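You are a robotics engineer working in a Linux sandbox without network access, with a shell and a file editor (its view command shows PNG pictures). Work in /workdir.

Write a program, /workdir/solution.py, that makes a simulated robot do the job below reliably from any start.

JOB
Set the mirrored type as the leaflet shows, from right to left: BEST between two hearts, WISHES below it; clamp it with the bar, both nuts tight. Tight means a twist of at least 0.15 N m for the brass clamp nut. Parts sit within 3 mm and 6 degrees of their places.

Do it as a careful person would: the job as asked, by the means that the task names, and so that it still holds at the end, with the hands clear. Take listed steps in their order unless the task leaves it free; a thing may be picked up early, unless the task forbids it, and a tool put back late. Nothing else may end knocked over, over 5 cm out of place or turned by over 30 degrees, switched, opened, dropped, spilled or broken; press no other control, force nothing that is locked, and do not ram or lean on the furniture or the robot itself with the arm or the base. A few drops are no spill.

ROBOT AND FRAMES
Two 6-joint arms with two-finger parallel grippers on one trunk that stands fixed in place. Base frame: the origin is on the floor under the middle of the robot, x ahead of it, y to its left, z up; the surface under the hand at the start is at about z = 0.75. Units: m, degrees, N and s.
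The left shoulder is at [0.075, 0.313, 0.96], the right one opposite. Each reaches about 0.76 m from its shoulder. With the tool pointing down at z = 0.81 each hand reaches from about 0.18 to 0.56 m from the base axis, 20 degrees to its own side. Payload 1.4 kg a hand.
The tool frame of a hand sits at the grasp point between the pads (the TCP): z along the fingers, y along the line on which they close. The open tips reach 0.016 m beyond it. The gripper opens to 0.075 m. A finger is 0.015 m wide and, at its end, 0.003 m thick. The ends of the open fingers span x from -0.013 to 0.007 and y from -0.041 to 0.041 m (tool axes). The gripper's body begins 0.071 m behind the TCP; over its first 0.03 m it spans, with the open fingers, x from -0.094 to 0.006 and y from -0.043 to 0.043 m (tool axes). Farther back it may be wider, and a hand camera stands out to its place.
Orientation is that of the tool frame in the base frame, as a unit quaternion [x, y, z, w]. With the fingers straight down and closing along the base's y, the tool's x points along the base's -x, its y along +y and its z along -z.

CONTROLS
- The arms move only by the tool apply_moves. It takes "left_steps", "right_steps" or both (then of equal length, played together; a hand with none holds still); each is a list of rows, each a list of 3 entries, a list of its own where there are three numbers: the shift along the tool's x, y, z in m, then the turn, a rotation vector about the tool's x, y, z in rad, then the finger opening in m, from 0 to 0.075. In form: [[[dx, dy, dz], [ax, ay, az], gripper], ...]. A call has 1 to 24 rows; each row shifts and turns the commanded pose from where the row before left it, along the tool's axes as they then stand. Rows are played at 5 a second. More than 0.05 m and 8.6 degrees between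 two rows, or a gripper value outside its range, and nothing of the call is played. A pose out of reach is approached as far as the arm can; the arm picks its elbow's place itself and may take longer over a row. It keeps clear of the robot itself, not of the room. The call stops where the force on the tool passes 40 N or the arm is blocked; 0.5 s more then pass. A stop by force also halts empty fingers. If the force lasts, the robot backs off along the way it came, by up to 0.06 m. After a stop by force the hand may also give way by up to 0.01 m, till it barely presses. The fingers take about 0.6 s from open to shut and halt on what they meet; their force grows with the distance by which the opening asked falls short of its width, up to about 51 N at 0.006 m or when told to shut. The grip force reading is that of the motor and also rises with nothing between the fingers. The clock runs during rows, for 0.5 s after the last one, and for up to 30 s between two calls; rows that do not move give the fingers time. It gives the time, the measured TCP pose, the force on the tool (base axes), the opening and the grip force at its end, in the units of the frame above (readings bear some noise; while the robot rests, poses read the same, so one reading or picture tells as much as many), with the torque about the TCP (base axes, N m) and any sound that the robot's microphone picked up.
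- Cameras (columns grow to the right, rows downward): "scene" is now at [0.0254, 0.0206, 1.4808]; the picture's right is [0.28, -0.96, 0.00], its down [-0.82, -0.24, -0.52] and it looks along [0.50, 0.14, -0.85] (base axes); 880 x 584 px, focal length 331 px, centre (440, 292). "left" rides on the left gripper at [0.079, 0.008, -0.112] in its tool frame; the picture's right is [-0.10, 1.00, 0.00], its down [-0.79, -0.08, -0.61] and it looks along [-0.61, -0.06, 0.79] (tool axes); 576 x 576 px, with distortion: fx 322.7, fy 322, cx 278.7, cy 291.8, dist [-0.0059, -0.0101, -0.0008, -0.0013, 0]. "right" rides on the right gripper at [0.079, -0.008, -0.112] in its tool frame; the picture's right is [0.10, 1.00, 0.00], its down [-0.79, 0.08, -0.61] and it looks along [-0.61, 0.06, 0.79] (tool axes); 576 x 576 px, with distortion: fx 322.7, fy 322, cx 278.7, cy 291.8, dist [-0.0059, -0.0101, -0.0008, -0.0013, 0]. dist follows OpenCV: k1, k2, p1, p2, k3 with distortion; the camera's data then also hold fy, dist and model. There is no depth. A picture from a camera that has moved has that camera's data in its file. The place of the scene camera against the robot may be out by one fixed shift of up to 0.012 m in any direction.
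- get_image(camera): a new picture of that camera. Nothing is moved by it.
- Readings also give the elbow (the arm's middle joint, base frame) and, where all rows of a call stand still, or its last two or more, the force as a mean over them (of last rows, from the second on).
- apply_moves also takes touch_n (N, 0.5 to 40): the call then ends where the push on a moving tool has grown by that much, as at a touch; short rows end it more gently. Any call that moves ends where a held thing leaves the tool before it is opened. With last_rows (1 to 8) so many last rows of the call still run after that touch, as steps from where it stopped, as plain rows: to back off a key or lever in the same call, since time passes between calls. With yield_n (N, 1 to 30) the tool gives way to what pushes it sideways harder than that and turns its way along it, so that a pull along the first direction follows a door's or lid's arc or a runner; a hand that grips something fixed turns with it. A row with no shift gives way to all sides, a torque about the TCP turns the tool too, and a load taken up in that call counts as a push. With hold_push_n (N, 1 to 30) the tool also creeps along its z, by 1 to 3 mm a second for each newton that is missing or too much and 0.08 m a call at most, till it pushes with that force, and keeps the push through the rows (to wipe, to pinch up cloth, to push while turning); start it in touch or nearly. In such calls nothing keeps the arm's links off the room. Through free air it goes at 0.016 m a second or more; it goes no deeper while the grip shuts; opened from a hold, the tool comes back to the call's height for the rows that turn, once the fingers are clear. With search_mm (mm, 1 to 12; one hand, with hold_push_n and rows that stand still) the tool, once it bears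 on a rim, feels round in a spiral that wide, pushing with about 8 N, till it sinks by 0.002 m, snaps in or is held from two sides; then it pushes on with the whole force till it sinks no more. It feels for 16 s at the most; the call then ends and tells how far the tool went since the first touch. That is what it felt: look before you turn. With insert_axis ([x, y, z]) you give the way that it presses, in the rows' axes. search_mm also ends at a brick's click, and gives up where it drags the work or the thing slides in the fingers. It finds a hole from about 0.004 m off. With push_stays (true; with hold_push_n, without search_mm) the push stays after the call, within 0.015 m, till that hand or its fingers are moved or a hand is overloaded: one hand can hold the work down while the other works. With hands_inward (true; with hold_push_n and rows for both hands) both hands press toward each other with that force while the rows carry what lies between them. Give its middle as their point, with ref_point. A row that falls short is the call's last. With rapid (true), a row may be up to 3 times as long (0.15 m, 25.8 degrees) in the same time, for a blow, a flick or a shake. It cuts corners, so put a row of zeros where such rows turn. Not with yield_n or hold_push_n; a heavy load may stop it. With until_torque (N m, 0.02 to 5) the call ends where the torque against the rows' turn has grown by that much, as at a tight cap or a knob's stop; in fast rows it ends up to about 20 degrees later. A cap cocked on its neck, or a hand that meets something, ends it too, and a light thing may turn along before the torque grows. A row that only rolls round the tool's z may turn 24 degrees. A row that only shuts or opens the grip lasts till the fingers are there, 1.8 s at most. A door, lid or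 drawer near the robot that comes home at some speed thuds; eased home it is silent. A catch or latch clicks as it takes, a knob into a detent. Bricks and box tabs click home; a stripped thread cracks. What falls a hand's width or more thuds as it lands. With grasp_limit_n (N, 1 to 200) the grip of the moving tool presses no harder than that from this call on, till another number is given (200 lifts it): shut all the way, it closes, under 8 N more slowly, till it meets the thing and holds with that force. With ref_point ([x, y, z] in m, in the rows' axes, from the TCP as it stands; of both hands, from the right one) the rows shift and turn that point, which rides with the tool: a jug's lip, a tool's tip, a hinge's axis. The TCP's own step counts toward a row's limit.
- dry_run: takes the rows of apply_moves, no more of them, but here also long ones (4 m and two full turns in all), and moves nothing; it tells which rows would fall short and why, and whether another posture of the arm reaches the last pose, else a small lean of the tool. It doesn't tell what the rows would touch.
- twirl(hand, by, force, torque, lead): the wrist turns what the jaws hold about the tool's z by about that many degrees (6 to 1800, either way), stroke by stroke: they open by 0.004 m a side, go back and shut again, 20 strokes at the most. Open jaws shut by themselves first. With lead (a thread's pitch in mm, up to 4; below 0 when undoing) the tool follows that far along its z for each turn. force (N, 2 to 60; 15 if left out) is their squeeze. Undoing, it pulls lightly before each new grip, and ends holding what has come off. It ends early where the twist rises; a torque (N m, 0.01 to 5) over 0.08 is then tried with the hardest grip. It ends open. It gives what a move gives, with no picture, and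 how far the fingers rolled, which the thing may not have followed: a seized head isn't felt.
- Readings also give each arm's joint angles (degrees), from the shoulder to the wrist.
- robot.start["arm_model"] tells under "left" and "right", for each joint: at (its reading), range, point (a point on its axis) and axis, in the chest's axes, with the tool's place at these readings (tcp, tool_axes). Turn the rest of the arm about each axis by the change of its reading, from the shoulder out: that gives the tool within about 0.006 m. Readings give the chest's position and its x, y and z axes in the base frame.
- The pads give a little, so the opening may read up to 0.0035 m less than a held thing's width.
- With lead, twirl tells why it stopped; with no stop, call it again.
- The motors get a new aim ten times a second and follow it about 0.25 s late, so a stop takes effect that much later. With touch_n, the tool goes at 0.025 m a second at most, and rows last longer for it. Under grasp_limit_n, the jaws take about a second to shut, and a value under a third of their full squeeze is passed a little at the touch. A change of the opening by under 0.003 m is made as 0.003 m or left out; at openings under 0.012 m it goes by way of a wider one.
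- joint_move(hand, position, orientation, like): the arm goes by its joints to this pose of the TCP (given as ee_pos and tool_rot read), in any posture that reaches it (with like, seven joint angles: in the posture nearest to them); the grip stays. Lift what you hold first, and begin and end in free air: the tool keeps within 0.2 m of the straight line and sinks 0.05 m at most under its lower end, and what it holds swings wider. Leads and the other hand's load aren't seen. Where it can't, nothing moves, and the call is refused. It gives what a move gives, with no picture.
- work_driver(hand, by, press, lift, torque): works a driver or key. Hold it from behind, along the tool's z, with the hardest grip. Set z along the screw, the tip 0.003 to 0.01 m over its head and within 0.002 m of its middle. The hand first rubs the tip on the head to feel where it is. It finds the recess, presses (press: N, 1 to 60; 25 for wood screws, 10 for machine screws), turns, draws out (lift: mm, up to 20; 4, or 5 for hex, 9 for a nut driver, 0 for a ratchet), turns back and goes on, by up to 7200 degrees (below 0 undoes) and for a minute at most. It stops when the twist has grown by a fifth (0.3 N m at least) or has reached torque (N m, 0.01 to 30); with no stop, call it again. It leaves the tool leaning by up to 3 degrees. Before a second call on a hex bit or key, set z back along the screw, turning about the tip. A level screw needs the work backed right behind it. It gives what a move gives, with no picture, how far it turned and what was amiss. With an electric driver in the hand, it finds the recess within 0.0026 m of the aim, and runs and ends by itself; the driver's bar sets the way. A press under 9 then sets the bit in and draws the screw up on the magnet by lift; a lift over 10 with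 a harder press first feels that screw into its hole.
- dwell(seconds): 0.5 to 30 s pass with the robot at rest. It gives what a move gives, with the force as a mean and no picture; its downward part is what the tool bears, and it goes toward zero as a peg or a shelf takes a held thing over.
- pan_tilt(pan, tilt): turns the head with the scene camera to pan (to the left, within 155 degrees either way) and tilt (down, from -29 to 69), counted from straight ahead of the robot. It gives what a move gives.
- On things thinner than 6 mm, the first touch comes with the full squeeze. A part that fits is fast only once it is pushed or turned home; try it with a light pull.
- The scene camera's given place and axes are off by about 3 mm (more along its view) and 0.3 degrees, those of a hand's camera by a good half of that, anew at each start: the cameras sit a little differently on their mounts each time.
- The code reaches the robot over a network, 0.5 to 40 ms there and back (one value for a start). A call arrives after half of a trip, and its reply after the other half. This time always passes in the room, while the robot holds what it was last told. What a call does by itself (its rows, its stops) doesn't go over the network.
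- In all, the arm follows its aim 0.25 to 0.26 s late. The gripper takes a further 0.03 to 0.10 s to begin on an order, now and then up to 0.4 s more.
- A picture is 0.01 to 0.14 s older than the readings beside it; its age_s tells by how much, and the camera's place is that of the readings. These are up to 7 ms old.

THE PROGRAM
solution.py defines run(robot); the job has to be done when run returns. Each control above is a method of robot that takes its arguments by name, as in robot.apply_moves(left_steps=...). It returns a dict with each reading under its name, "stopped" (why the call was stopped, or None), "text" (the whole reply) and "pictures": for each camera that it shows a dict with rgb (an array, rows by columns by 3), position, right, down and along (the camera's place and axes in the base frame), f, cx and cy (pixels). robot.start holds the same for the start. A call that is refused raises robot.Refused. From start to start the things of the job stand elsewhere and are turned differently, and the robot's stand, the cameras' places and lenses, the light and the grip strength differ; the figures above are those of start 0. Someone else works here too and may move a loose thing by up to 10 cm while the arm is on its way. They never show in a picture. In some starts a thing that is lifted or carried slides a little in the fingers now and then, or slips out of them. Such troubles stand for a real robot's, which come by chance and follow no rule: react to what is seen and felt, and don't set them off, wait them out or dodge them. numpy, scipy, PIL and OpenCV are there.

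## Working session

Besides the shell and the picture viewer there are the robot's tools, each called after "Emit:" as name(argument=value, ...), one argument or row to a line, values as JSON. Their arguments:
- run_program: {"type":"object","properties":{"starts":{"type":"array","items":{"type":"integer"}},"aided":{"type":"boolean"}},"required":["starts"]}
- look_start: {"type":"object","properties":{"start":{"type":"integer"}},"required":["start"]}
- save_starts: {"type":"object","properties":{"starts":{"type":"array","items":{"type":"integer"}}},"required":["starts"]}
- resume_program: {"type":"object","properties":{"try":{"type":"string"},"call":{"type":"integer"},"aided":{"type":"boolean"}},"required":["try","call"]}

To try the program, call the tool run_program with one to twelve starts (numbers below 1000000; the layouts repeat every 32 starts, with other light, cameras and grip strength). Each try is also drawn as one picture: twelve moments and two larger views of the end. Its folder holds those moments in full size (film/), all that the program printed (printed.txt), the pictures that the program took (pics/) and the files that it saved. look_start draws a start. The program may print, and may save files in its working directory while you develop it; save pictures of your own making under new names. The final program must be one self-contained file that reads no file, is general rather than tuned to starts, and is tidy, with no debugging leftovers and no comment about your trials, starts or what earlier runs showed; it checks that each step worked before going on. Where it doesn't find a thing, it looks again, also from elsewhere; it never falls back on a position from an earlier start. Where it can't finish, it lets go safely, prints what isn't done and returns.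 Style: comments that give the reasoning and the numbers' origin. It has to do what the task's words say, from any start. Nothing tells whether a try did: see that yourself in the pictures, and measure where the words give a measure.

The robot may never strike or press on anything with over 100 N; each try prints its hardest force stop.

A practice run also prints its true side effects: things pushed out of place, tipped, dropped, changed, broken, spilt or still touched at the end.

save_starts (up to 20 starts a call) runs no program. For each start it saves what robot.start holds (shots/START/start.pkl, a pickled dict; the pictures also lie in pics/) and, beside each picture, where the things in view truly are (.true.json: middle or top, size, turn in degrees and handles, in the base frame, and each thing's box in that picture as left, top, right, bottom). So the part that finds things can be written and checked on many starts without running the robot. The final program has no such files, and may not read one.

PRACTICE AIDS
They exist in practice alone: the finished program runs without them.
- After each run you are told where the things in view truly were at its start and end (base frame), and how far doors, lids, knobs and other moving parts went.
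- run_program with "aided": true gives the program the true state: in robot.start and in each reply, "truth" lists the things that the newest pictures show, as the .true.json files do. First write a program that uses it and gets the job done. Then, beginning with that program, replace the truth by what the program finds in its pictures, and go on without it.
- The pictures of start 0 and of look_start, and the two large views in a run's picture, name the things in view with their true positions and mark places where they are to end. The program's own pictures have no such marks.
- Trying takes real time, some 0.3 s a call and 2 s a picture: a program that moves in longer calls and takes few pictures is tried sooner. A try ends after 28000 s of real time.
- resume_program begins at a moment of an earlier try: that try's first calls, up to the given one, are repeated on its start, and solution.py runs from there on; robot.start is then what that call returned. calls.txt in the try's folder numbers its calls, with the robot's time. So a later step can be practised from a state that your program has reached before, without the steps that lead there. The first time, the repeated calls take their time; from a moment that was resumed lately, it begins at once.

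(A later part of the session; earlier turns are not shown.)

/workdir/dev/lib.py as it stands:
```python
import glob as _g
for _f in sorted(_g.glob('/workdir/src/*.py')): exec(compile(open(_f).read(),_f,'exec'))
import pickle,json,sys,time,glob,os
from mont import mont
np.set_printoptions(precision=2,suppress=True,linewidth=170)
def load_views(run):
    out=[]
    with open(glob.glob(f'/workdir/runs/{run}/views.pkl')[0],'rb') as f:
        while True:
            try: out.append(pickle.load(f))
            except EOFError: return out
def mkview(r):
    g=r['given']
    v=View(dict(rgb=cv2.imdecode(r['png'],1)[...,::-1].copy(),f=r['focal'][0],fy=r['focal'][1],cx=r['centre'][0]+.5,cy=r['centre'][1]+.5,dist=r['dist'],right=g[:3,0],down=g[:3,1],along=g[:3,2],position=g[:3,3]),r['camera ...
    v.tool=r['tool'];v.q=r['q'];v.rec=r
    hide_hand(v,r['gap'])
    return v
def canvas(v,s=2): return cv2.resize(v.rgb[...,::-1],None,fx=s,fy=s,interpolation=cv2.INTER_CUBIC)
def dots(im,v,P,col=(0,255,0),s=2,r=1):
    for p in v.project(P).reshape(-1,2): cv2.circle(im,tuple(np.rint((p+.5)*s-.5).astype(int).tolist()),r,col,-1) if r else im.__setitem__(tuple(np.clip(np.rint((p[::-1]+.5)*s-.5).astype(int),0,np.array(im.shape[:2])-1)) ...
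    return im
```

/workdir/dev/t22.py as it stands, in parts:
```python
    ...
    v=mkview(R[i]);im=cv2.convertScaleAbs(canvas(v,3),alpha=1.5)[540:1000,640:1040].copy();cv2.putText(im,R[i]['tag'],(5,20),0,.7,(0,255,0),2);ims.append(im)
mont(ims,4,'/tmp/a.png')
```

```bash
cd /workdir; for s in 0 3 18 19; do echo "=== $s"; cat runs/012_start$s/dev.txt | cut -c1-170; done
```

```text
=== 0
left 8 [-0.12  0.07  0.42  4.26  0.07 -2.83] [10.14  2.96 -1.36] [ 0.34 -0.3  -0.09] [0.48 0.69 0.15]
right 8 [-0.29  0.67  0.46 -2.11  0.71  1.93] [-17.39   7.04   3.13] [-0.51 -0.77 -0.22] [0.17 0.12 1.72]
---- letter s type block right 20
seen [-0.85  0.5  -1.42] 1.0
steer [-0.61 -0.85 26.37]
steer [-0.03  1.71 11.65]
steer [1.04 0.3  0.78]
opening 0.0212
held [ 1.98 -0.39 -2.58] [ 0.36 -0.03 -0.01] 0.875
-- pocket 0
high   [-3.  -2.6 35.3] rot [ 6.   4.8 -0.5] 0.71 lag [ 2.  -1.   1.4] [6.4, 2.3, -0.4] []
hover  [-6.  -6.6 13. ] rot [6.8 4.7 0.1] 0.69 lag [0.8 0.1 2.8] [0.8, 0.1, 0.5] []
land   [-5.4 -4.5 -1.4] rot [6.2 5.  0.5] 0.71 lag [-0.5  1.5  5.3] [3.7, 1.6, 1.5] []
x      [ 0.9 -7.  -1. ] rot [6.  5.8 0.3] 0.69 lag [-6.6  1.   6.8] [-3.0, -1.4, 1.1] []
y      [ 0.2 -5.2 -2.7] rot [8.7 5.  1. ] 0.67 lag [-1.9 10.8  6.4] [1.8, 1.6, 1.8] []
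level  [ 0.8 -4.1 -0.4] rot [1.7 0.9 0.1] 0.75 lag [-3.7  6.5 13.1] [-3.8, -2.1, 4.2] []
press  [ 0.9 -4.3 -0.3] rot [ 1.   0.5 -0.4] 0.74 lag [-0.8  1.8 16.8] [-1.0, -0.8, 5.0] [[1.0, 4.0, 15.0]]
-- pocket 1
high   [-6.4 -6.6 37. ] rot [6.  4.4 0.1] 0.69 lag [-0.1  1.   2. ] [4.1, 1.9, 0.7] []
hover  [-6.   1.   9.8] rot [ 7.3  4.7 -0.2] 0.69 lag [0.  1.3 2.6] [-8.0, -3.0, 0.3] []
land   [-3.6 -1.9 -4. ] rot [6.6 5.  0. ] 0.75 lag [ 1.7 -1.6  3.6] [2.1, 1.1, 1.3] []
x      [ 0.7 -4.4 -3.5] rot [5.8 6.2 0.2] 0.77 lag [-7.8  0.5  7.4] [-7.1, -2.7, 2.3] []
y      [ 0.6 -3.7 -4.3] rot [8.6 5.1 1.1] 0.72 lag [-2.  12.9  6.6] [-0.2, 2.2, 2.1] []
level  [ 1.7 -2.9 -2.2] rot [1.6 0.5 0.2] 0.76 lag [-2.9  5.6 13.4] [-3.2, -1.6, 4.0] []
press  [ 1.7 -3.1 -2.1] rot [ 0.8  0.4 -0.6] 0.77 lag [-0.8  2.1 16.6] [-3.2, -3.2, 5.7] [[2.0, 8.0, 15.0]]
-- pocket 6
high   [-6.7 -5.1 32.5] rot [6.2 4.8 0.3] 0.80 lag [-0.4  0.4 -3.2] [-1.5, -0.2, -0.1] []
hover  [-4.5 -3.3 15.7] rot [6.5 5.  0.1] 0.79 lag [-0.3  1.9  2.7] [-2.2, -0.8, 0.9] []
land   [-4.4 -3.7 -1.7] rot [ 6.5  4.8 -0.2] 0.81 lag [1.4 0.4 7.1] [-1.1, -0.4, 2.9] []
x      [ 0.7 -5.2 -1.5] rot [ 6.   6.4 -0. ] 0.77 lag [-7.1 -0.1  7.4] [-7.6, -3.5, 3.7] []
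y      [ 0.5 -2.5 -2.5] rot [8.5 5.5 1.1] 0.74 lag [-2.  10.6  6.8] [0.0, 1.9, 1.7] []
level  [ 0.5 -2.5 -0.7] rot [ 1.9  0.9 -0.3] 0.85 lag [-3.4  6.3 13.5] [-0.8, -1.1, 6.9] []
press  [ 0.2 -3.2 -1. ] rot [ 1.   0.1 -0.8] 0.81 lag [-1.3  1.8 16.7] [-0.8, -1.7, 6.9] [[1.0, 10.0, 15.0]]
-- pocket 7
high   [-6.8 -6.8 36.4] rot [6.4 4.4 0.6] 0.83 lag [-0.9  1.6  0.8] [-2.7, -3.1, 0.2] []
hover  [-6.  -3.6 16.1] rot [6.3 4.9 0.1] 0.81 lag [0.3 0.  2.6] [3.5, 2.9, 0.3] []
land   [-4.5 -5.6 -1.7] rot [6.7 4.8 0. ] 0.81 lag [0.6 1.6 7.1] [2.1, 0.0, 3.3] []
x      [ 1.  -7.7 -2.1] rot [6.5 6.1 0. ] 0.81 lag [-7.8  0.6  7.2] [-2.8, -1.6, 2.3] []
y      [ 0.8 -6.2 -2.6] rot [8.4 5.3 1.1] 0.77 lag [-1.8 12.4  6.9] [0.2, 1.2, 2.4] []
level  [ 2.  -5.3 -0.4] rot [1.5 0.6 0.2] 0.78 lag [-2.7  6.2 13.1] [-3.8, -2.5, 4.7] []
press  [ 3.7 -5.7  0.1] rot [ 1.   0.2 -0.2] 0.79 lag [ 0.1  1.9 16.8] [-1.5, -1.9, 5.3] [[4.0, 13.0, 15.0]]
-- pocket 2
high   [-5.3 -4.1 39.3] rot [ 5.9  4.4 -0.2] 0.71 lag [0.8 0.2 2.7] [-6.4, -4.4, -0.2] []
hover  [-5.2 -5.6 12. ] rot [7.  4.8 0.1] 0.68 lag [1.4 0.3 2.9] [1.2, -0.2, -0.1] []
land   [-5.4 -5.  -1.9] rot [6.4 4.7 0.2] 0.74 lag [-0.4  1.1  4.3] [-2.4, -1.5, 0.0] []
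x      [ 6.  -6.  -4.2] rot [6.5 5.  0.3] 0.34 lag [-3.   1.4  4.6] [1.0, 1.6, 3.6] []
y      [ 7.9 -9.1 -1.7] rot [9.4 3.8 1.7] 0.80 lag [ 1.  14.9 10.2] [-0.6, 1.0, 2.1] []
level  [14.4 -3.1 -0.3] rot [ 1.2 -0.4 -0.2] 0.79 lag [ 0.4  3.2 12.7] [-0.1, -0.3, 3.4] []
press  [15.5 -4.8 -0.6] rot [ 1.  -0.4 -0.4] 0.75 lag [ 0.4  1.3 16.3] [-0.9, -1.0, 4.0] [[15.0, 11.0, 15.0]]
-- pocket 8
high   [-4.4 -0.3 29.6] rot [ 5.9  5.2 -0.1] 0.83 lag [ 1.2 -1.5 -5.4] [1.6, 1.3, -0.5] []
hover  [-4.4 -5.9 13.6] rot [6.5 4.5 0.2] 0.82 lag [3.2 0.9 3.6] [-0.1, -0.7, 0.3] []
land   [-5.8 -5.2 -2. ] rot [6.2 4.8 0.1] 0.77 lag [3.2 1.2 5. ] [4.8, 2.0, 1.7] []
x      [ 1.6 -8.8 -2.3] rot [6.4 5.4 0.4] 0.82 lag [-4.9  0.9  7.7] [1.5, 1.9, 1.3] []
y      [ 1.2 -6.2 -2.9] rot [7.9 5.  1. ] 0.80 lag [-2.2 11.4  6.4] [5.5, 5.5, 1.9] []
level  [ 4.3 -4.9 -0.7] rot [1.6 0.3 0. ] 0.75 lag [-0.9  5.6 13.4] [3.9, 2.7, 4.4] []
press  [ 6.1 -6.1  0.1] rot [ 1.   0.  -0.3] 0.73 lag [ 0.1  3.2 16.1] [-1.7, -1.7, 4.5] [[6.0, 13.0, 15.0]]
---- letter e type block left -15
seen [2.13 0.12 0.33] 0.79310346
steer [-1.8  -0.57 25.97]
steer [ 2.19  0.03 13.85]
steer [ 1.38 -0.93  0.98]
opening 0.0212
held [-1.3  -0.92  1.72] [0.37 0.1  0.1 ] 1.0
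-- pocket 5
high   [-2.6 -9.1 39.3] rot [8.7 4.3 0.6] 0.83 lag [-0.3  1.2  1.2] [0.9, 0.5, -1.0] []
hover  [-3.7 -3.  16.3] rot [ 6.7  4.3 -0.3] 0.87 lag [0.2 0.3 3.4] [-3.5, 1.4, -0.5] []
land   [-1.9 -2.7  1.1] rot [6.4 4.5 0.2] 0.87 lag [ 2.2 -2.1  9.8] [3.5, -0.4, 4.7] []
x      [ 0.6 -3.1 -2.7] rot [7.3 6.7 0.3] 0.89 lag [-10.4   1.6   3.9] [-4.4, 1.7, 0.8] []
y      [ 0.5 -3.2 -2.8] rot [8.4 5.8 0.8] 0.86 lag [-2.7 11.7  7.9] [3.7, 1.0, 2.3] []
level  [ 0.6 -3.4 -2.9] rot [1.9 0.9 1.2] 0.88 lag [-3.7  6.6 11.2] [4.3, -0.2, 5.2] []
press  [ 0.4 -3.3 -2.5] rot [ 0.9 -0.4  0.4] 0.87 lag [ 0.2  1.1 15.7] [0.2, 0.6, 5.3] [[-0.0, 0.0, 9.0]]
-- pocket 11
high   [-3.7 -2.2 28.4] rot [5.7 5.3 0.1] 0.80 lag [ 0.   0.1 -4.2] [2.3, -2.1, -0.6] []
hover  [-1.9 -3.1 12.6] rot [5.9 4.8 0.5] 0.82 lag [ 2.3 -0.5  1.8] [-0.3, -0.6, -0.2] []
land   [-3.3 -3.9 -2.3] rot [6.6 5.2 0.5] 0.87 lag [ 1.7 -0.6  4.4] [0.3, 0.8, 3.0] []
x      [ 0.4 -2.  -2.9] rot [7.3 6.8 0.2] 0.86 lag [-8.9  0.1  6.4] [-2.6, 0.6, 2.0] []
y      [ 0.3  2.2 -5.6] rot [8.  6.2 1.1] 0.68 lag [-3.2  8.9  5.8] [-1.0, 2.0, 1.9] []
level  [ 0.3  0.9 -6.3] rot [2.3 0.4 0.2] 0.91 lag [-2.5  7.5  9.8] [3.2, -0.2, 4.1] []
press  [ 0.5  0.7 -5.5] rot [ 0.6 -0.4  0.6] 0.92 lag [-0.6  0.1 15.6] [0.4, -0.1, 9.3] [[-0.0, -0.0, 9.0]]
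-- pocket 4
high   [-1.5 -6.3 40.4] rot [6.4 4.3 0.5] 0.83 lag [ 1.8 -1.   1.6] [-3.4, 2.1, -1.0] []
hover  [-5.1 -5.1 12.3] rot [6.7 5.1 0.3] 0.83 lag [0.1 1.4 2.7] [-1.2, -0.6, 0.8] []
land   [-1.7 -3.3  0.9] rot [6.4 4.3 0.3] 0.87 lag [ 2.  -1.2  9.4] [-1.7, 1.6, 1.2] []
x      [ 0.5 -2.5 -2.8] rot [7.1 6.3 0.2] 0.88 lag [-9.9  0.9  3.7] [-5.5, 1.4, 0.8] []
y      [ 0.6  0.9 -2.3] rot [6.8 5.6 1.6] 0.53 lag [-3.  11.7  7.8] [2.1, 1.6, 2.1] []
level  [ 0.4 -2.9 -3. ] rot [3.1 0.8 0.1] 0.87 lag [-3.6  7.2 11. ] [1.3, -0.2, 6.0] []
press  [ 0.5 -2.8 -2.7] rot [ 0.9 -0.3  0.3] 0.86 lag [ 0.5  1.1 15.7] [0.2, 0.8, 7.0] [[1.0, 0.0, 9.0]]
-- pocket 10
high   [-4.3 -2.1 31.5] rot [5.8 5.1 0.1] 0.79 lag [-0.3 -0.9 -1.9] [0.3, 0.2, 0.0] []
hover  [-3.  -2.1 12.8] rot [6.  4.9 0.5] 0.77 lag [-0.8 -1.3  2.3] [1.7, -2.0, -0.3] []
land   [-2.9 -3.8 -1.9] rot [6.5 5.2 0.1] 0.84 lag [ 0.8 -0.8  5.8] [1.1, -0.1, 2.9] []
x      [ 0.5 -2.1 -2.3] rot [7.1 6.1 0.1] 0.84 lag [-9.  -0.   6.2] [-7.0, 2.9, 3.2] []
y      [ 0.6  2.8 -3.1] rot [8.9 5.7 1. ] 0.62 lag [-3.8  9.1  7.4] [-2.1, 3.0, 3.4] []
level  [ 0.3  0.1 -5.9] rot [1.6 0.5 0.8] 0.90 lag [-3.4  6.8  8.2] [3.7, -1.2, 5.5] []
press  [ 0.4  0.4 -5.1] rot [ 0.2 -0.5  0.5] 0.88 lag [-0.1  0.9 15.8] [-0.1, -0.2, 7.5] [[-0.0, -0.0, 9.0]]
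-- pocket 3
high   [-3.5 -7.3 37.5] rot [6.3 4.5 0.3] 0.85 lag [1.3 2.2 0.3] [-7.2, 3.9, -0.2] []
hover  [-3.6 -6.  13.7] rot [6.5 4.8 0.2] 0.86 lag [-0.  -0.3  3.4] [0.1, 0.0, 1.0] []
land   [-3.4 -4.   0.8] rot [6.5 4.7 0.3] 0.86 lag [-0.2  0.5  8.3] [-5.0, 2.7, 0.8] []
x      [ 0.7 -3.1  0.5] rot [6.9 6.  0.5] 0.87 lag [-8.5 -0.   7.7] [-4.0, 1.6, 2.7] []
y      [ 0.1  1.1 -1.8] rot [8.3 6.1 1.1] 0.71 lag [-3.7  9.8  6.3] [-1.6, 2.1, 1.8] []
level  [ 0.4 -2.3 -3.7] rot [2.  0.4 0.8] 0.84 lag [-4.2  7.7  8.2] [0.9, -0.6, 4.8] []
press  [ 0.4 -2.1 -2.5] rot [ 0.4 -1.2  0.4] 0.88 lag [ 0.1  1.2 15.9] [0.8, 0.0, 6.2] [[1.0, 0.0, 9.0]]
-- pocket 9
high   [-2.9 -6.1 31.1] rot [6.1 5.  0.2] 0.83 lag [ 1.5  2.9 -2.2] [3.6, -2.5, 0.3] []
hover  [-1.7 -2.8 14.1] rot [6.  4.7 0.2] 0.83 lag [1.9 0.2 4.1] [1.1, -0.1, 1.2] []
land   [-3.2 -3.8 -1.9] rot [6.6 4.5 0.5] 0.87 lag [ 0.7 -0.8  6.3] [0.0, 0.8, 3.6] []
x      [ 0.4 -2.7 -2.3] rot [7.2 6.4 0. ] 0.87 lag [-8.9  0.6  6.8] [-3.8, 0.5, 1.5] []
y      [ 0.5  2.9 -4. ] rot [8.2 6.2 0.8] 0.70 lag [-3.5  9.1  7.1] [-0.4, 1.3, 2.3] []
level  [ 0.1 -0.  -6.1] rot [1.6 0.4 0.6] 0.94 lag [-3.1  7.4  8.5] [3.9, -1.3, 5.2] []
press  [ 0.3  0.3 -5.5] rot [ 0.2 -0.4  0.5] 0.94 lag [-0.1  0.5 15.4] [1.5, -0.9, 7.3] [[1.0, -0.0, 9.0]]
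=== 3
left 8 [ 0.1   0.06  0.72 -3.14 -0.24  0.41] [-8.94  3.08  3.54] [ 0.43 -0.75  0.08] [-1.79  0.08 -1.78]
right 8 [-0.06  0.27  0.24 -2.26  0.66  3.86] [-5.44  2.9   3.09] [-0.37 -0.24 -0.04] [0.78 0.59 0.25]
---- letter s type block right 35
seen [ 1.63  1.28 -1.27] 0.93333334
steer [ 1.48 -0.09 29.15]
steer [ 0.73  0.4  12.59]
steer [ 0.49 -0.49 -0.71]
opening 0.0212
held [ 0.79  0.68 -0.5 ] [ 0.16 -0.14  0.05] 1.0
-- pocket 0
high   [-4.1 -8.  39.6] rot [7.8 4.8 0.3] 0.61 lag [1.5 0.8 3.6] [-5.7, -2.0, -0.4] []
hover  [-2.7 -5.3 13.7] rot [7.8 5.1 0. ] 0.57 lag [1.5 1.9 5.5] [0.7, 0.5, 0.9] []
land   [-4.9 -7.  -4.6] rot [ 6.9  5.5 -0.4] 0.53 lag [0.8 1.5 7.2] [-6.0, -3.2, 3.6] []
x      [ 1.4 -5.4 -1.8] rot [6.  6.2 0.3] 0.53 lag [-7.6  0.2  8. ] [-3.8, -0.9, 2.8] []
y      [ 0.7 -0.5 -2.6] rot [8.1 5.5 1.2] 0.49 lag [-2.4 10.1  5.9] [4.0, 2.8, -0.5] []
level  [ 0.9 -2.3 -6.6] rot [2.1 1.3 0.6] 0.58 lag [-3.9  6.6  7.5] [0.2, -0.9, 4.2] []
press  [ 0.9 -2.2 -6.3] rot [ 1.4  0.8 -0.3] 0.61 lag [-1.   1.6 16.4] [1.2, -1.1, 5.1] [[-0.0, 1.0, 9.0]]
-- pocket 1
high   [-3.  -4.4 38.6] rot [5.5 4.5 0. ] 0.69 lag [ 1.7 -1.6  3.6] [-3.7, -0.7, 0.3] []
hover  [-6.3 -5.9  8.4] rot [ 7.2  5.3 -0. ] 0.65 lag [-1.  -1.3 -3.9] [0.8, 0.1, 0.0] []
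land   [-4.3 -7.9 -1.4] rot [6.8 4.8 0.7] 0.66 lag [0.  0.8 4.5] [-4.2, -1.3, 0.8] []
x      [  9.6 -13.5  -1.2] rot [7.4 4.2 0.2] 0.61 lag [0.9 3.4 7.1] [-3.1, -0.8, 1.2] []
y      [ 5.9 -0.9 -8.6] rot [6.9 5.7 0.7] 0.22 lag [-4.9  3.6 -0.8] [-1.1, 0.0, 1.4] []
level  [ 23.1 -10.4  11.4] rot [ 4.4 -3.1  0.9] 0.22 lag [13.2 14.8 32.6] [-1.6, -1.8, 6.9] []
press  [19.  -7.6  0.7] rot [ 1.  -0.7  0.2] 0.46 lag [3.1 1.  5.4] [-1.0, -0.2, 0.9] [[18.0, 1.0, 15.0]]
-- pocket 6
high   [-4.2 -8.5 32.2] rot [5.1 5.1 0.7] 0.82 lag [ 1.2  1.8 -2.8] [6.8, 3.0, -0.7] []
hover  [-2.3 -5.6 18.2] rot [6.2 4.5 0.3] 0.81 lag [2.3 1.4 4.5] [-0.4, -0.5, 0.0] []
land   [-4.5 -6.2 -1.3] rot [6.6 5.1 0.3] 0.72 lag [1.4 0.4 7.1] [-0.3, -0.6, 2.7] []
x      [ 1.4 -8.7 -1.2] rot [6.7 7.1 0.1] 0.71 lag [-6.7  1.4  7.5] [-4.4, -0.9, 1.8] []
y      [ 0.6 -4.7 -1.2] rot [8.5 6.  1.3] 0.68 lag [-2.1 11.4  7. ] [1.6, 1.4, 1.1] []
level  [ 2.4 -5.7 -0.2] rot [2.6 1.4 0.3] 0.75 lag [-2.7  6.8 12.9] [-1.8, -0.7, 4.9] []
press  [ 7.9 -8.2  0.2] rot [ 1.6 -0.2 -0.2] 0.76 lag [ 4.5  3.4 16.3] [-1.5, -0.8, 4.8] [[7.0, 8.0, 15.0]]
-- pocket 7
high   [-4.5 -6.7 35.9] rot [4.9 4.5 0.6] 0.83 lag [ 0.6 -0.9  1.5] [-4.8, -1.3, -0.4] []
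hover  [-3.8 -5.5 12.7] rot [5.3 4.9 0.3] 0.80 lag [ 2.2 -0.   2.9] [5.7, 2.0, -0.9] []
land   [-5.  -7.4 -2. ] rot [6.8 4.8 0.6] 0.73 lag [0.8 1.5 5.1] [1.9, 1.7, 1.3] []
x      [ 0.7 -9.  -1.7] rot [6.5 6.9 0.3] 0.73 lag [-8.2  1.9  7.3] [-7.7, -2.6, 2.2] []
y      [ 0.6 -6.3 -2.5] rot [8.4 5.5 1.4] 0.69 lag [-1.4 11.2  6.9] [2.1, 2.2, 2.1] []
level  [ 1.5 -5.9 -1.1] rot [2.4 1.5 0.4] 0.78 lag [-3.7  7.3 12.8] [2.7, 0.4, 4.1] []
press  [ 1.8 -6.6 -0.8] rot [ 1.3  1.  -0.5] 0.78 lag [ 0.1  0.9 16.7] [-2.8, -1.6, 4.8] [[2.0, 5.0, 15.0]]
-- pocket 8
high   [-4.2 -7.5 35.8] rot [5.4 4.5 0.3] 0.84 lag [0.1 1.  1. ] [-6.5, -3.1, -0.1] []
hover  [-4.2 -7.6 14.1] rot [5.4 4.6 0.4] 0.83 lag [1.3 1.7 3.4] [-0.1, 0.2, 1.0] []
land   [-3.9 -7.1 -2.8] rot [6.9 4.8 0.4] 0.79 lag [1.9 1.4 5.6] [3.5, 2.1, 1.7] []
x      [ 0.4 -9.3 -2.5] rot [6.6 7.1 0.2] 0.77 lag [-8.5  0.9  7.5] [-4.4, -1.9, 2.5] []
y      [ 0.4 -6.  -3.4] rot [8.8 5.6 1.5] 0.73 lag [-1.9 10.6  6.2] [0.9, 1.1, 1.1] []
level  [ 0.9 -5.1 -1.9] rot [2.5 1.9 0.1] 0.75 lag [-3.7  6.1 12.8] [-5.8, -2.7, 3.4] []
press  [ 1.3 -5.5 -1.5] rot [ 1.4  1.4 -0.3] 0.76 lag [ 0.3  1.5 17. ] [-1.0, -3.0, 5.0] [[2.0, 3.0, 15.0]]
---- letter n type block left -25
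seen [ 0.97 -3.18 -0.08] 0.8947616
steer [ 1.63  1.41 28.49]
steer [-0.6  -0.01 13.17]
steer [ 0.27  0.19 -0.08]
opening 0.0284
held [ 0. -0.  0.] [-0. -0.  0.] 0.0
-- pocket 5
high   [-9.8 -5.5 39.4] rot [ 5.7  3.8 -0. ] 0.69 lag [-0.8  0.2  2.9] [-8.2, 0.7, -0.2] []
hover  [-4.7 -6.3 14.2] rot [5.9 4.3 0.7] 0.67 lag [ 1.9 -0.3  4.2] [-0.7, 1.2, 0.7] []
land   [-6.4 -5.7  1.8] rot [6.1 4.7 0.3] 0.62 lag [ 0.4 -0.1 10.8] [-0.6, 1.0, 2.0] []
x      [-2.1 -4.5 -2.2] rot [ 7.3  7.6 -0.5] 0.90 lag [-6.6  0.1  7.7] [-1.9, 0.4, 1.3] []
y      [-2.4  1.6 -6. ] rot [7.3 6.8 0.4] 0.65 lag [-3.6  9.4  3.9] [-0.1, 2.1, 2.9] []
level  [-1.7  2.2 -6.5] rot [0.2 2.  0.3] 0.69 lag [-3.5  6.3 11.7] [1.0, 1.9, 3.7] []
press  [-1.7  2.4 -6.3] rot [-0.7  0.7  0. ] 0.68 lag [ 0.3  0.7 15.3] [0.0, 1.6, 4.5] [[1.0, -0.0, 9.0]]
-- pocket 11
high   [-6.3 -8.3 31.3] rot [5.2 5.4 0.3] 0.55 lag [ 1.4  0.9 -3.6] [3.5, -0.3, -0.7] []
hover  [-5.9 -5.6 10.9] rot [ 7.7  5.2 -0.1] 0.87 lag [ 0.7 -0.   3.1] [5.7, -1.0, -0.8] []
land   [-6.6 -4.4 -1.9] rot [6.9 5.3 0.4] 0.86 lag [-0.1  0.3  4.5] [-0.7, -0.3, 1.7] []
x      [-1.8 -2.5 -2.1] rot [ 6.3  6.8 -0.5] 0.84 lag [-8.3 -1.3  6.8] [-3.9, 0.6, 2.5] []
y      [-3.7  2.2 -5.6] rot [7.  6.5 0.2] 0.49 lag [-3.4 10.7  3.6] [0.2, 3.6, 5.0] []
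level  [-1.7  2.  -6. ] rot [-0.1  2.1  0.7] 0.52 lag [-3.   6.5 11.7] [-1.2, 3.4, 6.3] []
press  [-1.7  0.1 -5.7] rot [-1.3  0.8  0.2] 0.85 lag [ 0.4  0.5 15.6] [-1.4, 3.1, 6.6] [[1.0, 0.0, 9.0]]
-- pocket 4
high   [-8.5 -7.5 36.9] rot [6.8 4.8 0.2] 0.69 lag [0.5 1.2 2. ] [-7.4, 2.7, -0.7] []
hover  [-5.6 -6.7 11.8] rot [5.5 4.4 0.4] 0.67 lag [2.6 1.9 1. ] [6.8, -1.1, -0.2] []
land   [-7.1 -5.3 -2.4] rot [6.8 5.7 0.1] 0.87 lag [ 0.5 -0.6  6.9] [-2.0, -0.7, 1.7] []
x      [-2.  -3.3 -2.9] rot [ 6.9  7.  -0.4] 0.89 lag [-7.5 -1.8  7.3] [-5.0, 0.7, 2.3] []
y      [-2.   1.9 -4. ] rot [6.8 6.8 0.8] 0.64 lag [-3.7  9.6  6.2] [1.5, 2.6, 3.9] []
level  [-1.8  2.4 -6.7] rot [0.1 2.  0.4] 0.69 lag [-3.1  6.3  9.6] [2.9, 2.5, 5.1] []
press  [-1.8  0.4 -6.7] rot [-0.9  1.  -0. ] 0.87 lag [ 0.1  0.5 15.4] [-1.1, 1.8, 4.8] [[1.0, -1.0, 9.0]]
-- pocket 10
high   [-8.1 -8.7 28.9] rot [6.6 5.4 0.2] 0.59 lag [ 0.2  1.2 -4.8] [3.3, -1.0, -0.8] []
hover  [-6.8 -6.1 11.2] rot [6.8 5.  0.2] 0.85 lag [-0.3  1.2  1.2] [-0.6, 0.7, -0.1] []
land   [-3.7 -4.3 -2.2] rot [6.4 4.8 0.2] 0.85 lag [1.6 1.5 3.5] [-1.5, 0.1, 1.5] []
x      [-2.  -3.3 -2.5] rot [ 6.7  7.2 -0.7] 0.85 lag [-10.5   0.8   6.9] [-4.5, 1.5, 3.1] []
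y      [-2.1  2.  -3.7] rot [6.8 7.2 0.6] 0.53 lag [-3.2  9.7  6.6] [5.4, 2.0, 3.7] []
level  [-1.7  0.2 -6.3] rot [0.  1.3 0.4] 0.84 lag [-2.8  6.8  8.9] [-0.3, 3.1, 5.0] []
press  [-1.7  0.4 -5.9] rot [-1.5  0.5  0.2] 0.84 lag [-0.1  0.9 15.8] [-0.4, 1.4, 6.8] [[1.0, -1.0, 9.0]]
-- pocket 3
high   [-9.  -9.7 36. ] rot [5.9 4.3 0.2] 0.66 lag [0.4 2.  1. ] [-2.9, 1.3, -0.4] []
hover  [-3.8 -5.9 13. ] rot [6.6 5.1 0.1] 0.87 lag [3.1 1.8 4.4] [5.1, -2.1, 0.5] []
land   [-6.4 -5.4 -2.9] rot [6.5 5.5 0.2] 0.86 lag [2.8 1.9 8. ] [1.2, 0.2, 3.7] []
x      [-2.1 -2.9 -3.2] rot [ 6.6  6.6 -0.4] 0.89 lag [-6.8 -0.7  7.7] [0.3, -0.4, 1.1] []
y      [-2.5  1.9 -7.3] rot [7.3 7.2 0.4] 0.64 lag [-3.3  9.9  3.7] [0.4, 1.9, 1.6] []
level  [-1.9  0.4 -7. ] rot [-0.4  1.8  0.3] 0.87 lag [-4.1  7.1 11.8] [3.5, 1.0, 5.9] []
press  [-1.7  0.7 -6.9] rot [-1.3  0.6 -0. ] 0.87 lag [-0.4  0.7 15. ] [0.9, 1.7, 5.0] [[1.0, -1.0, 9.0]]
=== 18
left 8 [ 0.01  0.35  0.33 -0.26 -0.58 -0.11] [ 3.66 -7.2   3.21] [ 0.57 -0.49  0.01] [-1.13  0.42  0.43]
right 8 [-0.01  0.4   0.18  0.03  1.79  2.26] [  3.25 -12.14   1.78] [-0.61 -0.48 -0.01] [-0.24  0.54  0.01]
---- letter i type block right 10
seen [ 0.25 -1.54  0.95] 0.87096775
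steer [ 1.2   0.97 26.58]
steer [ 0.1   0.92 14.3 ]
steer [-1.15  1.81 -1.21]
opening 0.0209
held [ 1.21  0.73 -1.38] [-0.53  0.11  0.2 ] 1.0
-- pocket 6
high   [-2.2 -6.8 36.9] rot [6.1 4.6 0.8] 0.85 lag [0.2 0.  2. ] [0.9, 0.8, -1.2] []
hover  [ -3.7 -10.   15.6] rot [6.6 4.6 0.3] 0.82 lag [ 0.9 -0.7  4.8] [0.9, -0.4, 1.4] []
land   [-3.  -7.8 -0.7] rot [6.5 5.1 0.3] 0.83 lag [-0.1  3.1  7.5] [-6.6, -1.7, 3.4] []
x      [-0.  -8.6 -0.7] rot [6.1 7.7 0.3] 0.84 lag [-10.3   0.5   8.1] [-4.9, -1.1, 2.2] []
y      [-0.  -6.1 -1.4] rot [8.4 5.2 0.8] 0.83 lag [-1.5 11.1  7.2] [6.1, 1.3, 2.1] []
level  [ 0.  -6.8 -0.9] rot [2.2 0.8 0.7] 0.46 lag [-3.9  6.7 12. ] [4.4, -0.9, 1.2] []
press  [ 0.8 -8.3 -0.6] rot [ 1.9  0.7 -0.3] 0.50 lag [ 0.3 -0.  16.4] [2.0, -2.1, 5.2] [[1.0, 2.0, 15.0]]
-- pocket 7
high   [-1.  -4.7 39.2] rot [6.4 4.6 0.1] 0.85 lag [ 1.3 -1.8  1.6] [-5.2, -0.8, -0.8] []
hover  [-1.9 -7.3 14.6] rot [6.3 4.8 0.2] 0.84 lag [ 2.4 -0.4  4.6] [-2.1, 0.0, 0.0] []
land   [-4.2 -7.6  1.7] rot [6.6 5.  0.5] 0.83 lag [1.  0.4 9.4] [-1.4, -1.1, 3.1] []
x      [ 0.3 -9.1  1.9] rot [6.1 7.3 0.8] 0.83 lag [-9.5  1.7  7.4] [-4.7, -2.1, 1.3] []
y      [ 0.1 -3.5  1.3] rot [8.2 5.2 1. ] 0.52 lag [-0.7 10.6  7.4] [4.7, 1.9, 0.6] []
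level  [ 0.1 -4.8  2.1] rot [2.7 0.8 0.6] 0.55 lag [-4.4  6.6 11.6] [1.5, 0.4, 4.4] []
press  [ 0.5 -7.5  3.2] rot [ 2.   0.3 -0. ] 0.83 lag [-0.3  1.1 16.4] [0.1, -2.7, 5.0] [[1.0, 4.0, 15.0]]
-- pocket 8
high   [-0.9 -4.9 38.8] rot [6.1 4.7 0.1] 0.83 lag [ 1.1 -0.7  2.5] [-2.3, -1.3, 1.1] []
hover  [-3.5 -6.3 13.3] rot [6.3 4.6 0.2] 0.84 lag [ 1.3 -0.6  2.5] [-0.8, -0.3, 0.7] []
land   [-3.3 -7.2  1.9] rot [6.6 4.7 0.3] 0.84 lag [1.3 0.  8.5] [-1.7, -0.6, 3.2] []
x      [ 0.3 -8.8  2.1] rot [6.1 7.2 0.7] 0.83 lag [-9.7  0.2  7.8] [-4.0, -1.2, 2.3] []
y      [ 0.2 -6.1  1.3] rot [8.4 5.  1.1] 0.83 lag [-1.8 10.9  6.8] [7.8, 3.3, 0.8] []
level  [ 0.7 -4.7  2.6] rot [2.2 0.8 0.5] 0.88 lag [-3.5  6.5 12.2] [1.2, 0.0, 4.7] []
press  [ 0.8 -5.   2.8] rot [ 1.8  0.4 -0.1] 0.89 lag [-0.5  0.8 15.8] [-2.1, -1.9, 3.8] [[1.0, 2.0, 15.0]]
no option left
=== 19
left 8 [-0.03  0.23  0.86  2.36 -1.02  1.47] [18.38 -1.8   2.81] [ 0.51 -0.43 -0.02] [ 0.63 -1.04 -1.76]
right 8 [-0.6  -0.55  0.76 -2.56  1.67 -0.16] [-9.   -1.65  2.35] [-0.7  -0.11 -0.46] [-0.91  1.21 -0.65]
---- letter b type block right 35
seen [-0.03 -1.38  1.62] 0.9677419
steer [ 0.53  0.63 29.45]
steer [ 0.79  0.28 11.53]
steer [0.98 0.16 2.11]
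opening 0.0211
held [ 0.82 -0.42 -0.27] [-0.66  0.07 -0.16] 1.0
-- pocket 0
high   [-2.2  2.5 35.3] rot [ 6.7  5.  -0.2] 0.77 lag [ 2.5 -3.7  1.8] [-8.6, -0.3, -0.4] []
hover  [-3.1 -2.  11.4] rot [6.9 4.7 0.3] 0.76 lag [ 1.2 -1.6  2.8] [-9.4, -1.7, -0.3] []
land   [-3.4 -1.9 -2.8] rot [6.7 4.8 0.1] 0.69 lag [ 1.8 -0.5  8.4] [-8.0, -2.1, 2.8] []
x      [ 0.4 -1.5 -6.4] rot [6.1 7.  0.1] 0.68 lag [-7.9 -1.5  4.1] [-4.3, -0.6, 1.5] []
y      [ 0.5 -1.4 -6.4] rot [8.8 5.5 0.8] 0.71 lag [-2.4 13.7  7.5] [3.6, 2.5, 1.9] []
level  [ 0.8 -1.4 -6.3] rot [2.4 1.2 0.2] 0.73 lag [-3.6  6.2 10.7] [0.0, -0.3, 5.3] []
press  [ 1.  -1.4 -6.3] rot [ 1.8  0.6 -0.2] 0.73 lag [-0.7  1.6 16.5] [0.4, -1.3, 4.9] [[1.0, 0.0, 9.0]]
-- pocket 1
high   [-3.3 -0.1 34.1] rot [5.9 4.5 0.4] 0.78 lag [ 3.  -3.4  1.5] [-9.5, -2.4, -0.9] []
hover  [-3.5 -2.8 12. ] rot [6.3 4.8 0.5] 0.77 lag [ 0.8 -1.   3.8] [0.9, -0.3, 0.2] []
land   [-2.8 -3.8 -2. ] rot [6.9 4.6 0. ] 0.76 lag [1.6 0.1 7.2] [-7.6, -2.5, 2.1] []
x      [ 0.9 -4.  -1.9] rot [ 6.6  7.1 -0. ] 0.77 lag [-7.9  0.9  7.9] [-0.8, -0.7, 2.8] []
y      [ 0.7 -1.4 -4. ] rot [9.  5.8 1.2] 0.79 lag [-3.3 10.7  5.7] [2.3, 2.1, 1.3] []
level  [ 0.7 -1.4 -6.4] rot [2.3 1.1 0.4] 0.76 lag [-3.4  5.3  9. ] [6.5, 3.1, 0.9] []
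press  [ 0.9 -1.3 -6.3] rot [ 1.8  0.5 -0.2] 0.78 lag [-1.6  2.3 15.5] [-0.2, -0.3, 4.8] [[1.0, 0.0, 9.0]]
-- pocket 6
high   [-4.4  0.  31.7] rot [5.1 5.2 0.1] 0.88 lag [ 1.3 -1.7 -1.8] [4.6, 1.1, -0.1] []
hover  [-1.8  1.7 14.3] rot [6.4 4.6 0.2] 0.89 lag [ 1.8 -2.4  3.6] [-1.8, -1.0, 0.7] []
land   [-3.1 -1.   0.3] rot [ 6.8  5.5 -0.2] 0.86 lag [ 1.7 -3.2 10.7] [-1.5, -1.9, 3.0] []
x      [ 1.3 -2.5  0.5] rot [6.5 7.  0. ] 0.85 lag [-8.  -0.6  7.4] [-3.5, -0.3, 1.9] []
y      [ 1.1  3.6 -1.6] rot [8.7 5.6 1.3] 0.82 lag [-2.1  7.6  5.8] [1.6, 1.9, -0.2] []
level  [ 0.9  3.3 -3.8] rot [2.4 0.9 0.3] 0.92 lag [-4.   5.9  8.9] [1.9, 0.9, 4.1] []
press  [ 1.   3.3 -3.7] rot [ 1.6  0.6 -0.1] 0.90 lag [-1.2  2.  16.1] [-0.9, -1.6, 6.4] [[1.0, -0.0, 9.0]]
-- pocket 7
high   [-3.1  2.3 35.8] rot [ 5.3  4.3 -0. ] 0.91 lag [ 1.5 -2.9  2.4] [4.6, 1.5, -0.7] []
hover  [-5.3 -4.7 11.6] rot [6.2 5.2 0.1] 0.91 lag [ 0.2 -2.5  2.8] [-1.8, -0.5, -0.1] []
land   [-3.7 -5.3 -0.7] rot [7.3 4.8 0.3] 0.90 lag [ 1.6 -0.7  8.8] [-1.2, -0.2, 2.7] []
x      [ 1.  -7.4 -1. ] rot [7.2 7.1 0.1] 0.83 lag [-8.5  1.2  7.5] [-7.1, -1.6, 2.5] []
y      [ 0.6 -1.7 -1.5] rot [8.7 6.  0.9] 0.84 lag [-1.9  9.3  6.9] [1.0, 1.6, 2.1] []
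level  [ 0.7 -0.8  0.6] rot [2.7 1.5 0.2] 0.90 lag [-3.3  4.6 12.5] [-6.4, -1.7, 4.8] []
press  [ 1.5 -1.4  0.9] rot [ 2.1  0.9 -0.4] 0.90 lag [-0.3  2.6 17. ] [0.3, -1.2, 6.1] [[2.0, 3.0, 15.0]]
-- pocket 2
high   [-4.8 -5.2 36.9] rot [5.3 4.3 0.1] 0.82 lag [ 2.3 -0.5  5.4] [-1.0, -0.4, 0.4] []
hover  [-1.2 -3.5 14.4] rot [7.3 4.7 0.2] 0.82 lag [1.8 1.  3.5] [-0.3, -0.5, 0.0] []
land   [-2.7 -2.  -2.1] rot [6.9 5.  0.1] 0.78 lag [2.2 0.5 8. ] [4.3, -0.4, 2.6] []
x      [ -8.2   3.2 -16.8] rot [ 5.  10.1 -0.5] 0.23 lag [-18.   -4.4  -7.1] [-4.5, -2.3, 0.7] []
y      [ 1.1 -0.8 -3.4] rot [10.6  3.4  2.1] 0.56 lag [ 7.4 15.9 20.4] [3.0, 2.6, 4.0] []
level  [ 1.6 -2.2 -0.6] rot [2.3 0.8 0.3] 0.80 lag [-2.8  6.6 13.8] [-3.5, -2.3, 4.6] []
press  [ 1.9 -2.7 -0.6] rot [ 1.9  0.6 -0.4] 0.79 lag [-0.7  1.7 16.5] [0.5, -1.1, 5.1] [[2.0, 2.0, 15.0]]
-- pocket 8
high   [-6.7 -3.7 29.3] rot [5.2 5.1 0.5] 0.86 lag [-0.1 -1.2 -2. ] [4.7, 2.0, 0.4] []
hover  [-2.7  0.6 13.8] rot [6.  4.5 0.3] 0.90 lag [ 2.  -1.7  3.7] [0.6, 0.0, 0.4] []
land   [-3.4 -1.6 -1.7] rot [ 6.7  5.4 -0.2] 0.89 lag [ 2.2 -1.8  8.5] [-1.1, -1.5, 2.5] []
x      [ 0.7 -3.7 -2. ] rot [6.6 6.8 0.1] 0.84 lag [-8.2 -0.9  7.8] [-3.6, -1.2, 1.8] []
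y      [ 0.5 -0.6 -3.7] rot [8.6 5.5 1.4] 0.85 lag [-1.8 10.4  5.9] [1.2, 2.4, 0.2] []
level  [ 0.2  0.5 -5.3] rot [2.5 2.2 0.6] 0.88 lag [-3.8  6.3  8.7] [-2.3, -1.1, 4.0] []
press  [ 0.4  0.6 -5.2] rot [1.7 1.  0.1] 0.90 lag [-1.   1.4 16.4] [-0.4, -1.1, 5.8] [[1.0, -0.0, 10.0]]
---- letter e type block left -35
seen [2.09 1.31 2.06] 0.96666664
steer [ 0.39 -0.91 29.01]
steer [ 0.39 -0.32 13.12]
steer [-0.18 -0.07  0.93]
opening 0.0211
held [-0.92  0.52  3.24] [-0.39  0.05 -0.02] 1.0
-- pocket 5
high   [ -3.6 -13.2  40.3] rot [5.9 5.  1. ] 0.90 lag [0.2 0.8 2.4] [-4.6, 1.5, 0.1] []
hover  [-3.7 -5.8 16.1] rot [6.  4.8 0.2] 0.91 lag [0.6 0.  5.9] [-2.5, 1.7, 0.8] []
land   [-5.4 -5.2  0.8] rot [6.5 5.4 0.6] 0.85 lag [ 0.5 -0.4 11.7] [3.0, -0.4, 4.7] []
x      [ 1.  -3.7 -2.4] rot [6.9 6.3 0.2] 0.92 lag [-5.8  0.8  4.1] [-3.7, 0.4, -0.1] []
y      [ 0.8 -4.2 -3.4] rot [7.6 6.1 0.9] 0.90 lag [-3.4 12.3  6.4] [-2.7, 3.0, 2.1] []
level  [ 1.  -4.  -3.7] rot [0.9 1.5 1.2] 0.90 lag [-3.9  6.8 11.2] [0.4, 0.9, 4.3] []
press  [ 1.1 -3.7 -3.8] rot [-0.5  0.5  0.8] 0.91 lag [-0.2  0.4 16.1] [0.8, 0.9, 3.6] [[1.0, 0.0, 9.0]]
-- pocket 11
high   [-5.1 -3.8 30.5] rot [6.  5.4 0.4] 0.90 lag [-0.7 -0.7 -1.6] [5.3, -2.8, -0.8] []
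hover  [-5.5 -3.8 14.6] rot [5.9 4.9 0.5] 0.90 lag [ 0.  -1.   4.5] [3.8, -1.7, -0.2] []
land   [-4.6 -5.4 -1.6] rot [6.4 4.8 0.4] 0.93 lag [ 0.  -0.1  8.5] [4.4, -0.2, 3.7] []
x      [ 0.5 -3.9 -1.9] rot [6.5 6.4 0.3] 0.94 lag [-8.8 -0.9  6.3] [-4.1, 1.1, 1.5] []
y      [ 0.4  0.6 -2.8] rot [7.4 6.  1.2] 0.94 lag [-3.4  7.3  7.2] [-1.5, 1.9, 2.1] []
level  [ 0.6 -0.2 -5.5] rot [1.2 1.1 1.1] 0.92 lag [-2.9  7.   9.1] [4.2, -0.6, 3.5] []
press  [ 0.7 -0.2 -5.4] rot [-0.7  0.1  0.7] 0.92 lag [-0.5 -0.  15.1] [0.3, 1.0, 5.2] [[1.0, -0.0, 9.0]]
-- pocket 4
high   [ -6.6 -13.2  37.9] rot [5.8 5.  0.3] 0.87 lag [-0.9  1.8  0.6] [-5.3, 3.6, -1.0] []
hover  [-5.9 -5.7 11.4] rot [6.4 5.2 0.3] 0.86 lag [-0.6 -0.   2.5] [2.6, 0.1, 0.4] []
land   [-4.4 -5.4  1. ] rot [6.5 4.8 0.4] 0.86 lag [-0.4  0.4  7.8] [-9.2, 2.9, 2.2] []
x      [11.  -1.  10.8] rot [5.5 4.2 0.6] 0.25 lag [ 0.2 -4.5 16.4] [-6.2, 2.6, 2.6] []
y      [ 7.8  1.8 -1. ] rot [6.5 5.1 0.5] 0.29 lag [ 2.5  9.2 -3.2] [-18.0, 11.6, 1.8] []
level  [-36.8 -22.5 -38.9] rot [ 7. 11.  1.] 0.25 lag [-43.4  28.1 -23.4] [3.9, -0.4, 0.2] []
press  [-2.1 -2.3 -2.1] rot [-5.  -6.6  0.1] 0.50 lag [ 31.8 -18.4  50.8] [0.4, 0.7, 11.7] [[-1.0, 0.0, 11.0]]
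-- pocket 10
high   [-5.1 -4.  30.4] rot [6.6 5.6 0.2] 0.85 lag [ 0.2 -0.4 -1.8] [4.3, -1.1, 0.2] []
hover  [-6.6 -4.7 12.4] rot [6.2 5.1 0.4] 0.86 lag [-2.1  0.4  0.6] [-0.2, -1.1, -0.6] []
land   [-3.7 -4.5 -1.8] rot [6.3 4.5 0.4] 0.91 lag [ 0.7 -1.4  8.5] [-0.6, 1.3, 2.2] []
x      [ 0.4 -2.3 -2.4] rot [7.  6.8 0.3] 0.89 lag [-8.4 -0.4  6.7] [-4.7, 0.9, 0.5] []
y      [ 0.4  1.5 -2.7] rot [7.3 6.5 1.3] 0.90 lag [-2.8  8.7  7.8] [0.4, 1.8, 3.6] []
level  [ 0.4  0.5 -5.7] rot [1.1 1.1 0.9] 0.94 lag [-3.6  6.5  8.6] [1.5, 0.1, 4.7] []
press  [ 0.6  0.5 -5.5] rot [-0.1  0.2  0.5] 0.92 lag [-0.1  0.1 15.4] [-1.0, 1.3, 4.7] [[1.0, -1.0, 9.0]]
-- pocket 9
high   [-3.7 -8.4 39.3] rot [5.8 5.1 0.3] 0.90 lag [1.  0.2 3.9] [-6.1, 3.2, 0.3] []
hover  [-4.  -4.5 13.5] rot [6.  4.7 0.3] 0.91 lag [ 1.5 -0.3  5.6] [-5.2, 4.6, 0.2] []
land   [-4.4 -5.6 -1.7] rot [6.4 5.  0.5] 0.91 lag [ 2.  -0.7  9.4] [-2.3, 1.9, 4.5] []
x      [ 0.5 -2.7 -2.5] rot [7.3 6.6 0.2] 0.92 lag [-7.5 -0.4  7. ] [-4.4, 0.6, 0.3] []
y      [ 0.6  3.3 -3.5] rot [7.6 7.1 1. ] 0.73 lag [-3.   8.   7.3] [1.4, 1.4, 1.2] []
level  [ 0.5  0.8 -5.6] rot [0.9 1.1 1.1] 0.94 lag [-3.1  6.9  9.3] [3.2, -0.1, 4.1] []
press  [ 0.7  1.  -5.4] rot [-0.2  0.4  0.6] 0.93 lag [-0.2  0.1 15.3] [-0.9, 0.7, 4.7] [[1.0, -1.0, 9.0]]
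```

View /workdir/start0/pics/000_scene.png

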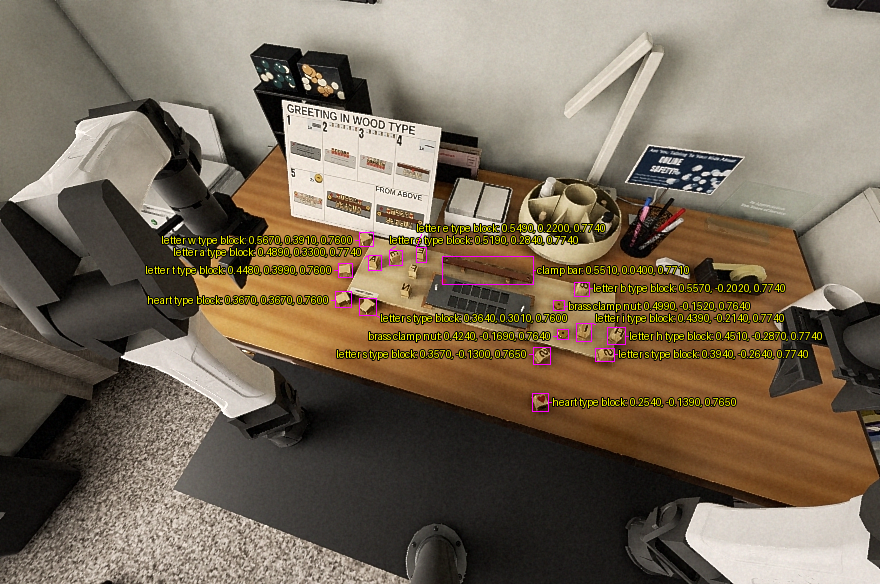

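```bash
cd /workdir/dev; head -c 900 ../runs/012_start0/calls.txt; ls ../runs/012_start0; cat mont.py; cat > t23.py <<'E'
from lib import *
R=load_views('012_start0')
print([(i,r['hand'][0],r['tag']) for i,r in enumerate(R)][14:40])
ims=[]
for i in (17,21,24,38,42,45):
    v=mkview(R[i]);im=canvas(v,2)[150:900,200:950]
    cv2.putText(im,f"{i} {R[i]['tag']}",(5,20),0,.7,(0,255,0),2);ims.append(im)
cv2.imwrite('/tmp/a.png',cv2.resize(np.vstack([np.hstack(ims[:3]),np.hstack(ims[3:])]),None,fx=.75,fy=.75,interpolation=cv2.INTER_AREA))
E
python3 t23.py
```

```text
1 1.2 s apply_moves
2 2.5 s apply_moves
3 3.7 s pan_tilt
4 3.7 s get_image
5 7.3 s apply_moves
6 7.3 s get_image
7 9.7 s apply_moves
8 9.7 s get_image
9 13.7 s apply_moves
10 13.7 s get_image
11 16.5 s apply_moves
12 16.5 s get_image
13 20.2 s apply_moves
14 20.3 s get_image
15 23.3 s apply_moves
16 23.4 s get_image
17 26.6 s apply_moves
18 26.6 s get_image
19 30.9 s apply_moves
20 30.9 s get_image
21 33.8 s apply_moves
22 37.4 s apply_moves
23 37.4 s get_image
24 40.8 s apply_moves
25 40.8 s get_image
26 43.9 s apply_moves
27 43.9 s get_image
28 47.5 s apply_moves
29 47.5 s get_image
30 51.2 s apply_moves
31 51.2 s get_image
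32 53.3 s apply_moves
33 53.3 s get_image
34 59.0 s apply_moves
35 59.8 s apply_moves
36 59.8 s get_image
37 63.5 s apply_moves
38 63.5 s get_image
39 67.5 s apply_moves
40 68.5 s pan_tilt
41 68.6 s get_image
42 71.1 s apply_moves
43 71.1 s get_image
44 72.1 s applyC.pkl
cache_0.1591_0.4962_1.1099_0.0254_0.0206_1.4808.pkl
calls.txt
dev.txt
film
film.png
pics
printed.txt
solution.py
views.pkl
import sys,cv2,numpy as np
def mont(ims,cols,out,scale=1):
    h=max(i.shape[0] for i in ims); w=max(i.shape[1] for i in ims)
    rows=(len(ims)+cols-1)//cols
    M=np.zeros((rows*h,cols*w,3),np.uint8)
    for k,i in enumerate(ims):
        M[k//cols*h:k//cols*h+i.shape[0],k%cols*w:k%cols*w+i.shape[1]]=i
    if scale!=1: M=cv2.resize(M,None,fx=scale,fy=scale,interpolation=cv2.INTER_AREA if scale<1 else cv2.INTER_CUBIC)
    cv2.imwrite(out,M)
if __name__=='__main__':
    out,cols,scale=sys.argv[1],int(sys.argv[2]),float(sys.argv[3])
    ims=[]
    for f in sys.argv[4:]:
        i=cv2.imread(f); cv2.putText(i,f.split('/')[-1],(5,20),0,0.7,(0,255,0),2); ims.append(i)
    mont(ims,cols,out,scale)
[(14, 'r', 'calib'), (15, 'r', 'calib'), (16, 'r', 'hover'), (17, 'r', 'held'), (18, 'r', 'high'), (19, 'r', 'hover'), (20, 'r', 'land'), (21, 'r', 'x'), (22, 'r', 'y'), (23, 'r', 'level'), (24, 'r', 'press'), (25, 'r', 'high'), (26, 'r', 'hover'), (27, 'r', 'land'), (28, 'r', 'x'), (29, 'r', 'y'), (30, 'r', 'level'), (31, 'r', 'press'), (32, 'r', 'high'), (33, 'r', 'hover'), (34, 'r', 'land'), (35, 'r', 'x'), (36, 'r', 'y'), (37, 'r', 'level'), (38, 'r', 'press'), (39, 'r', 'high')]
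```

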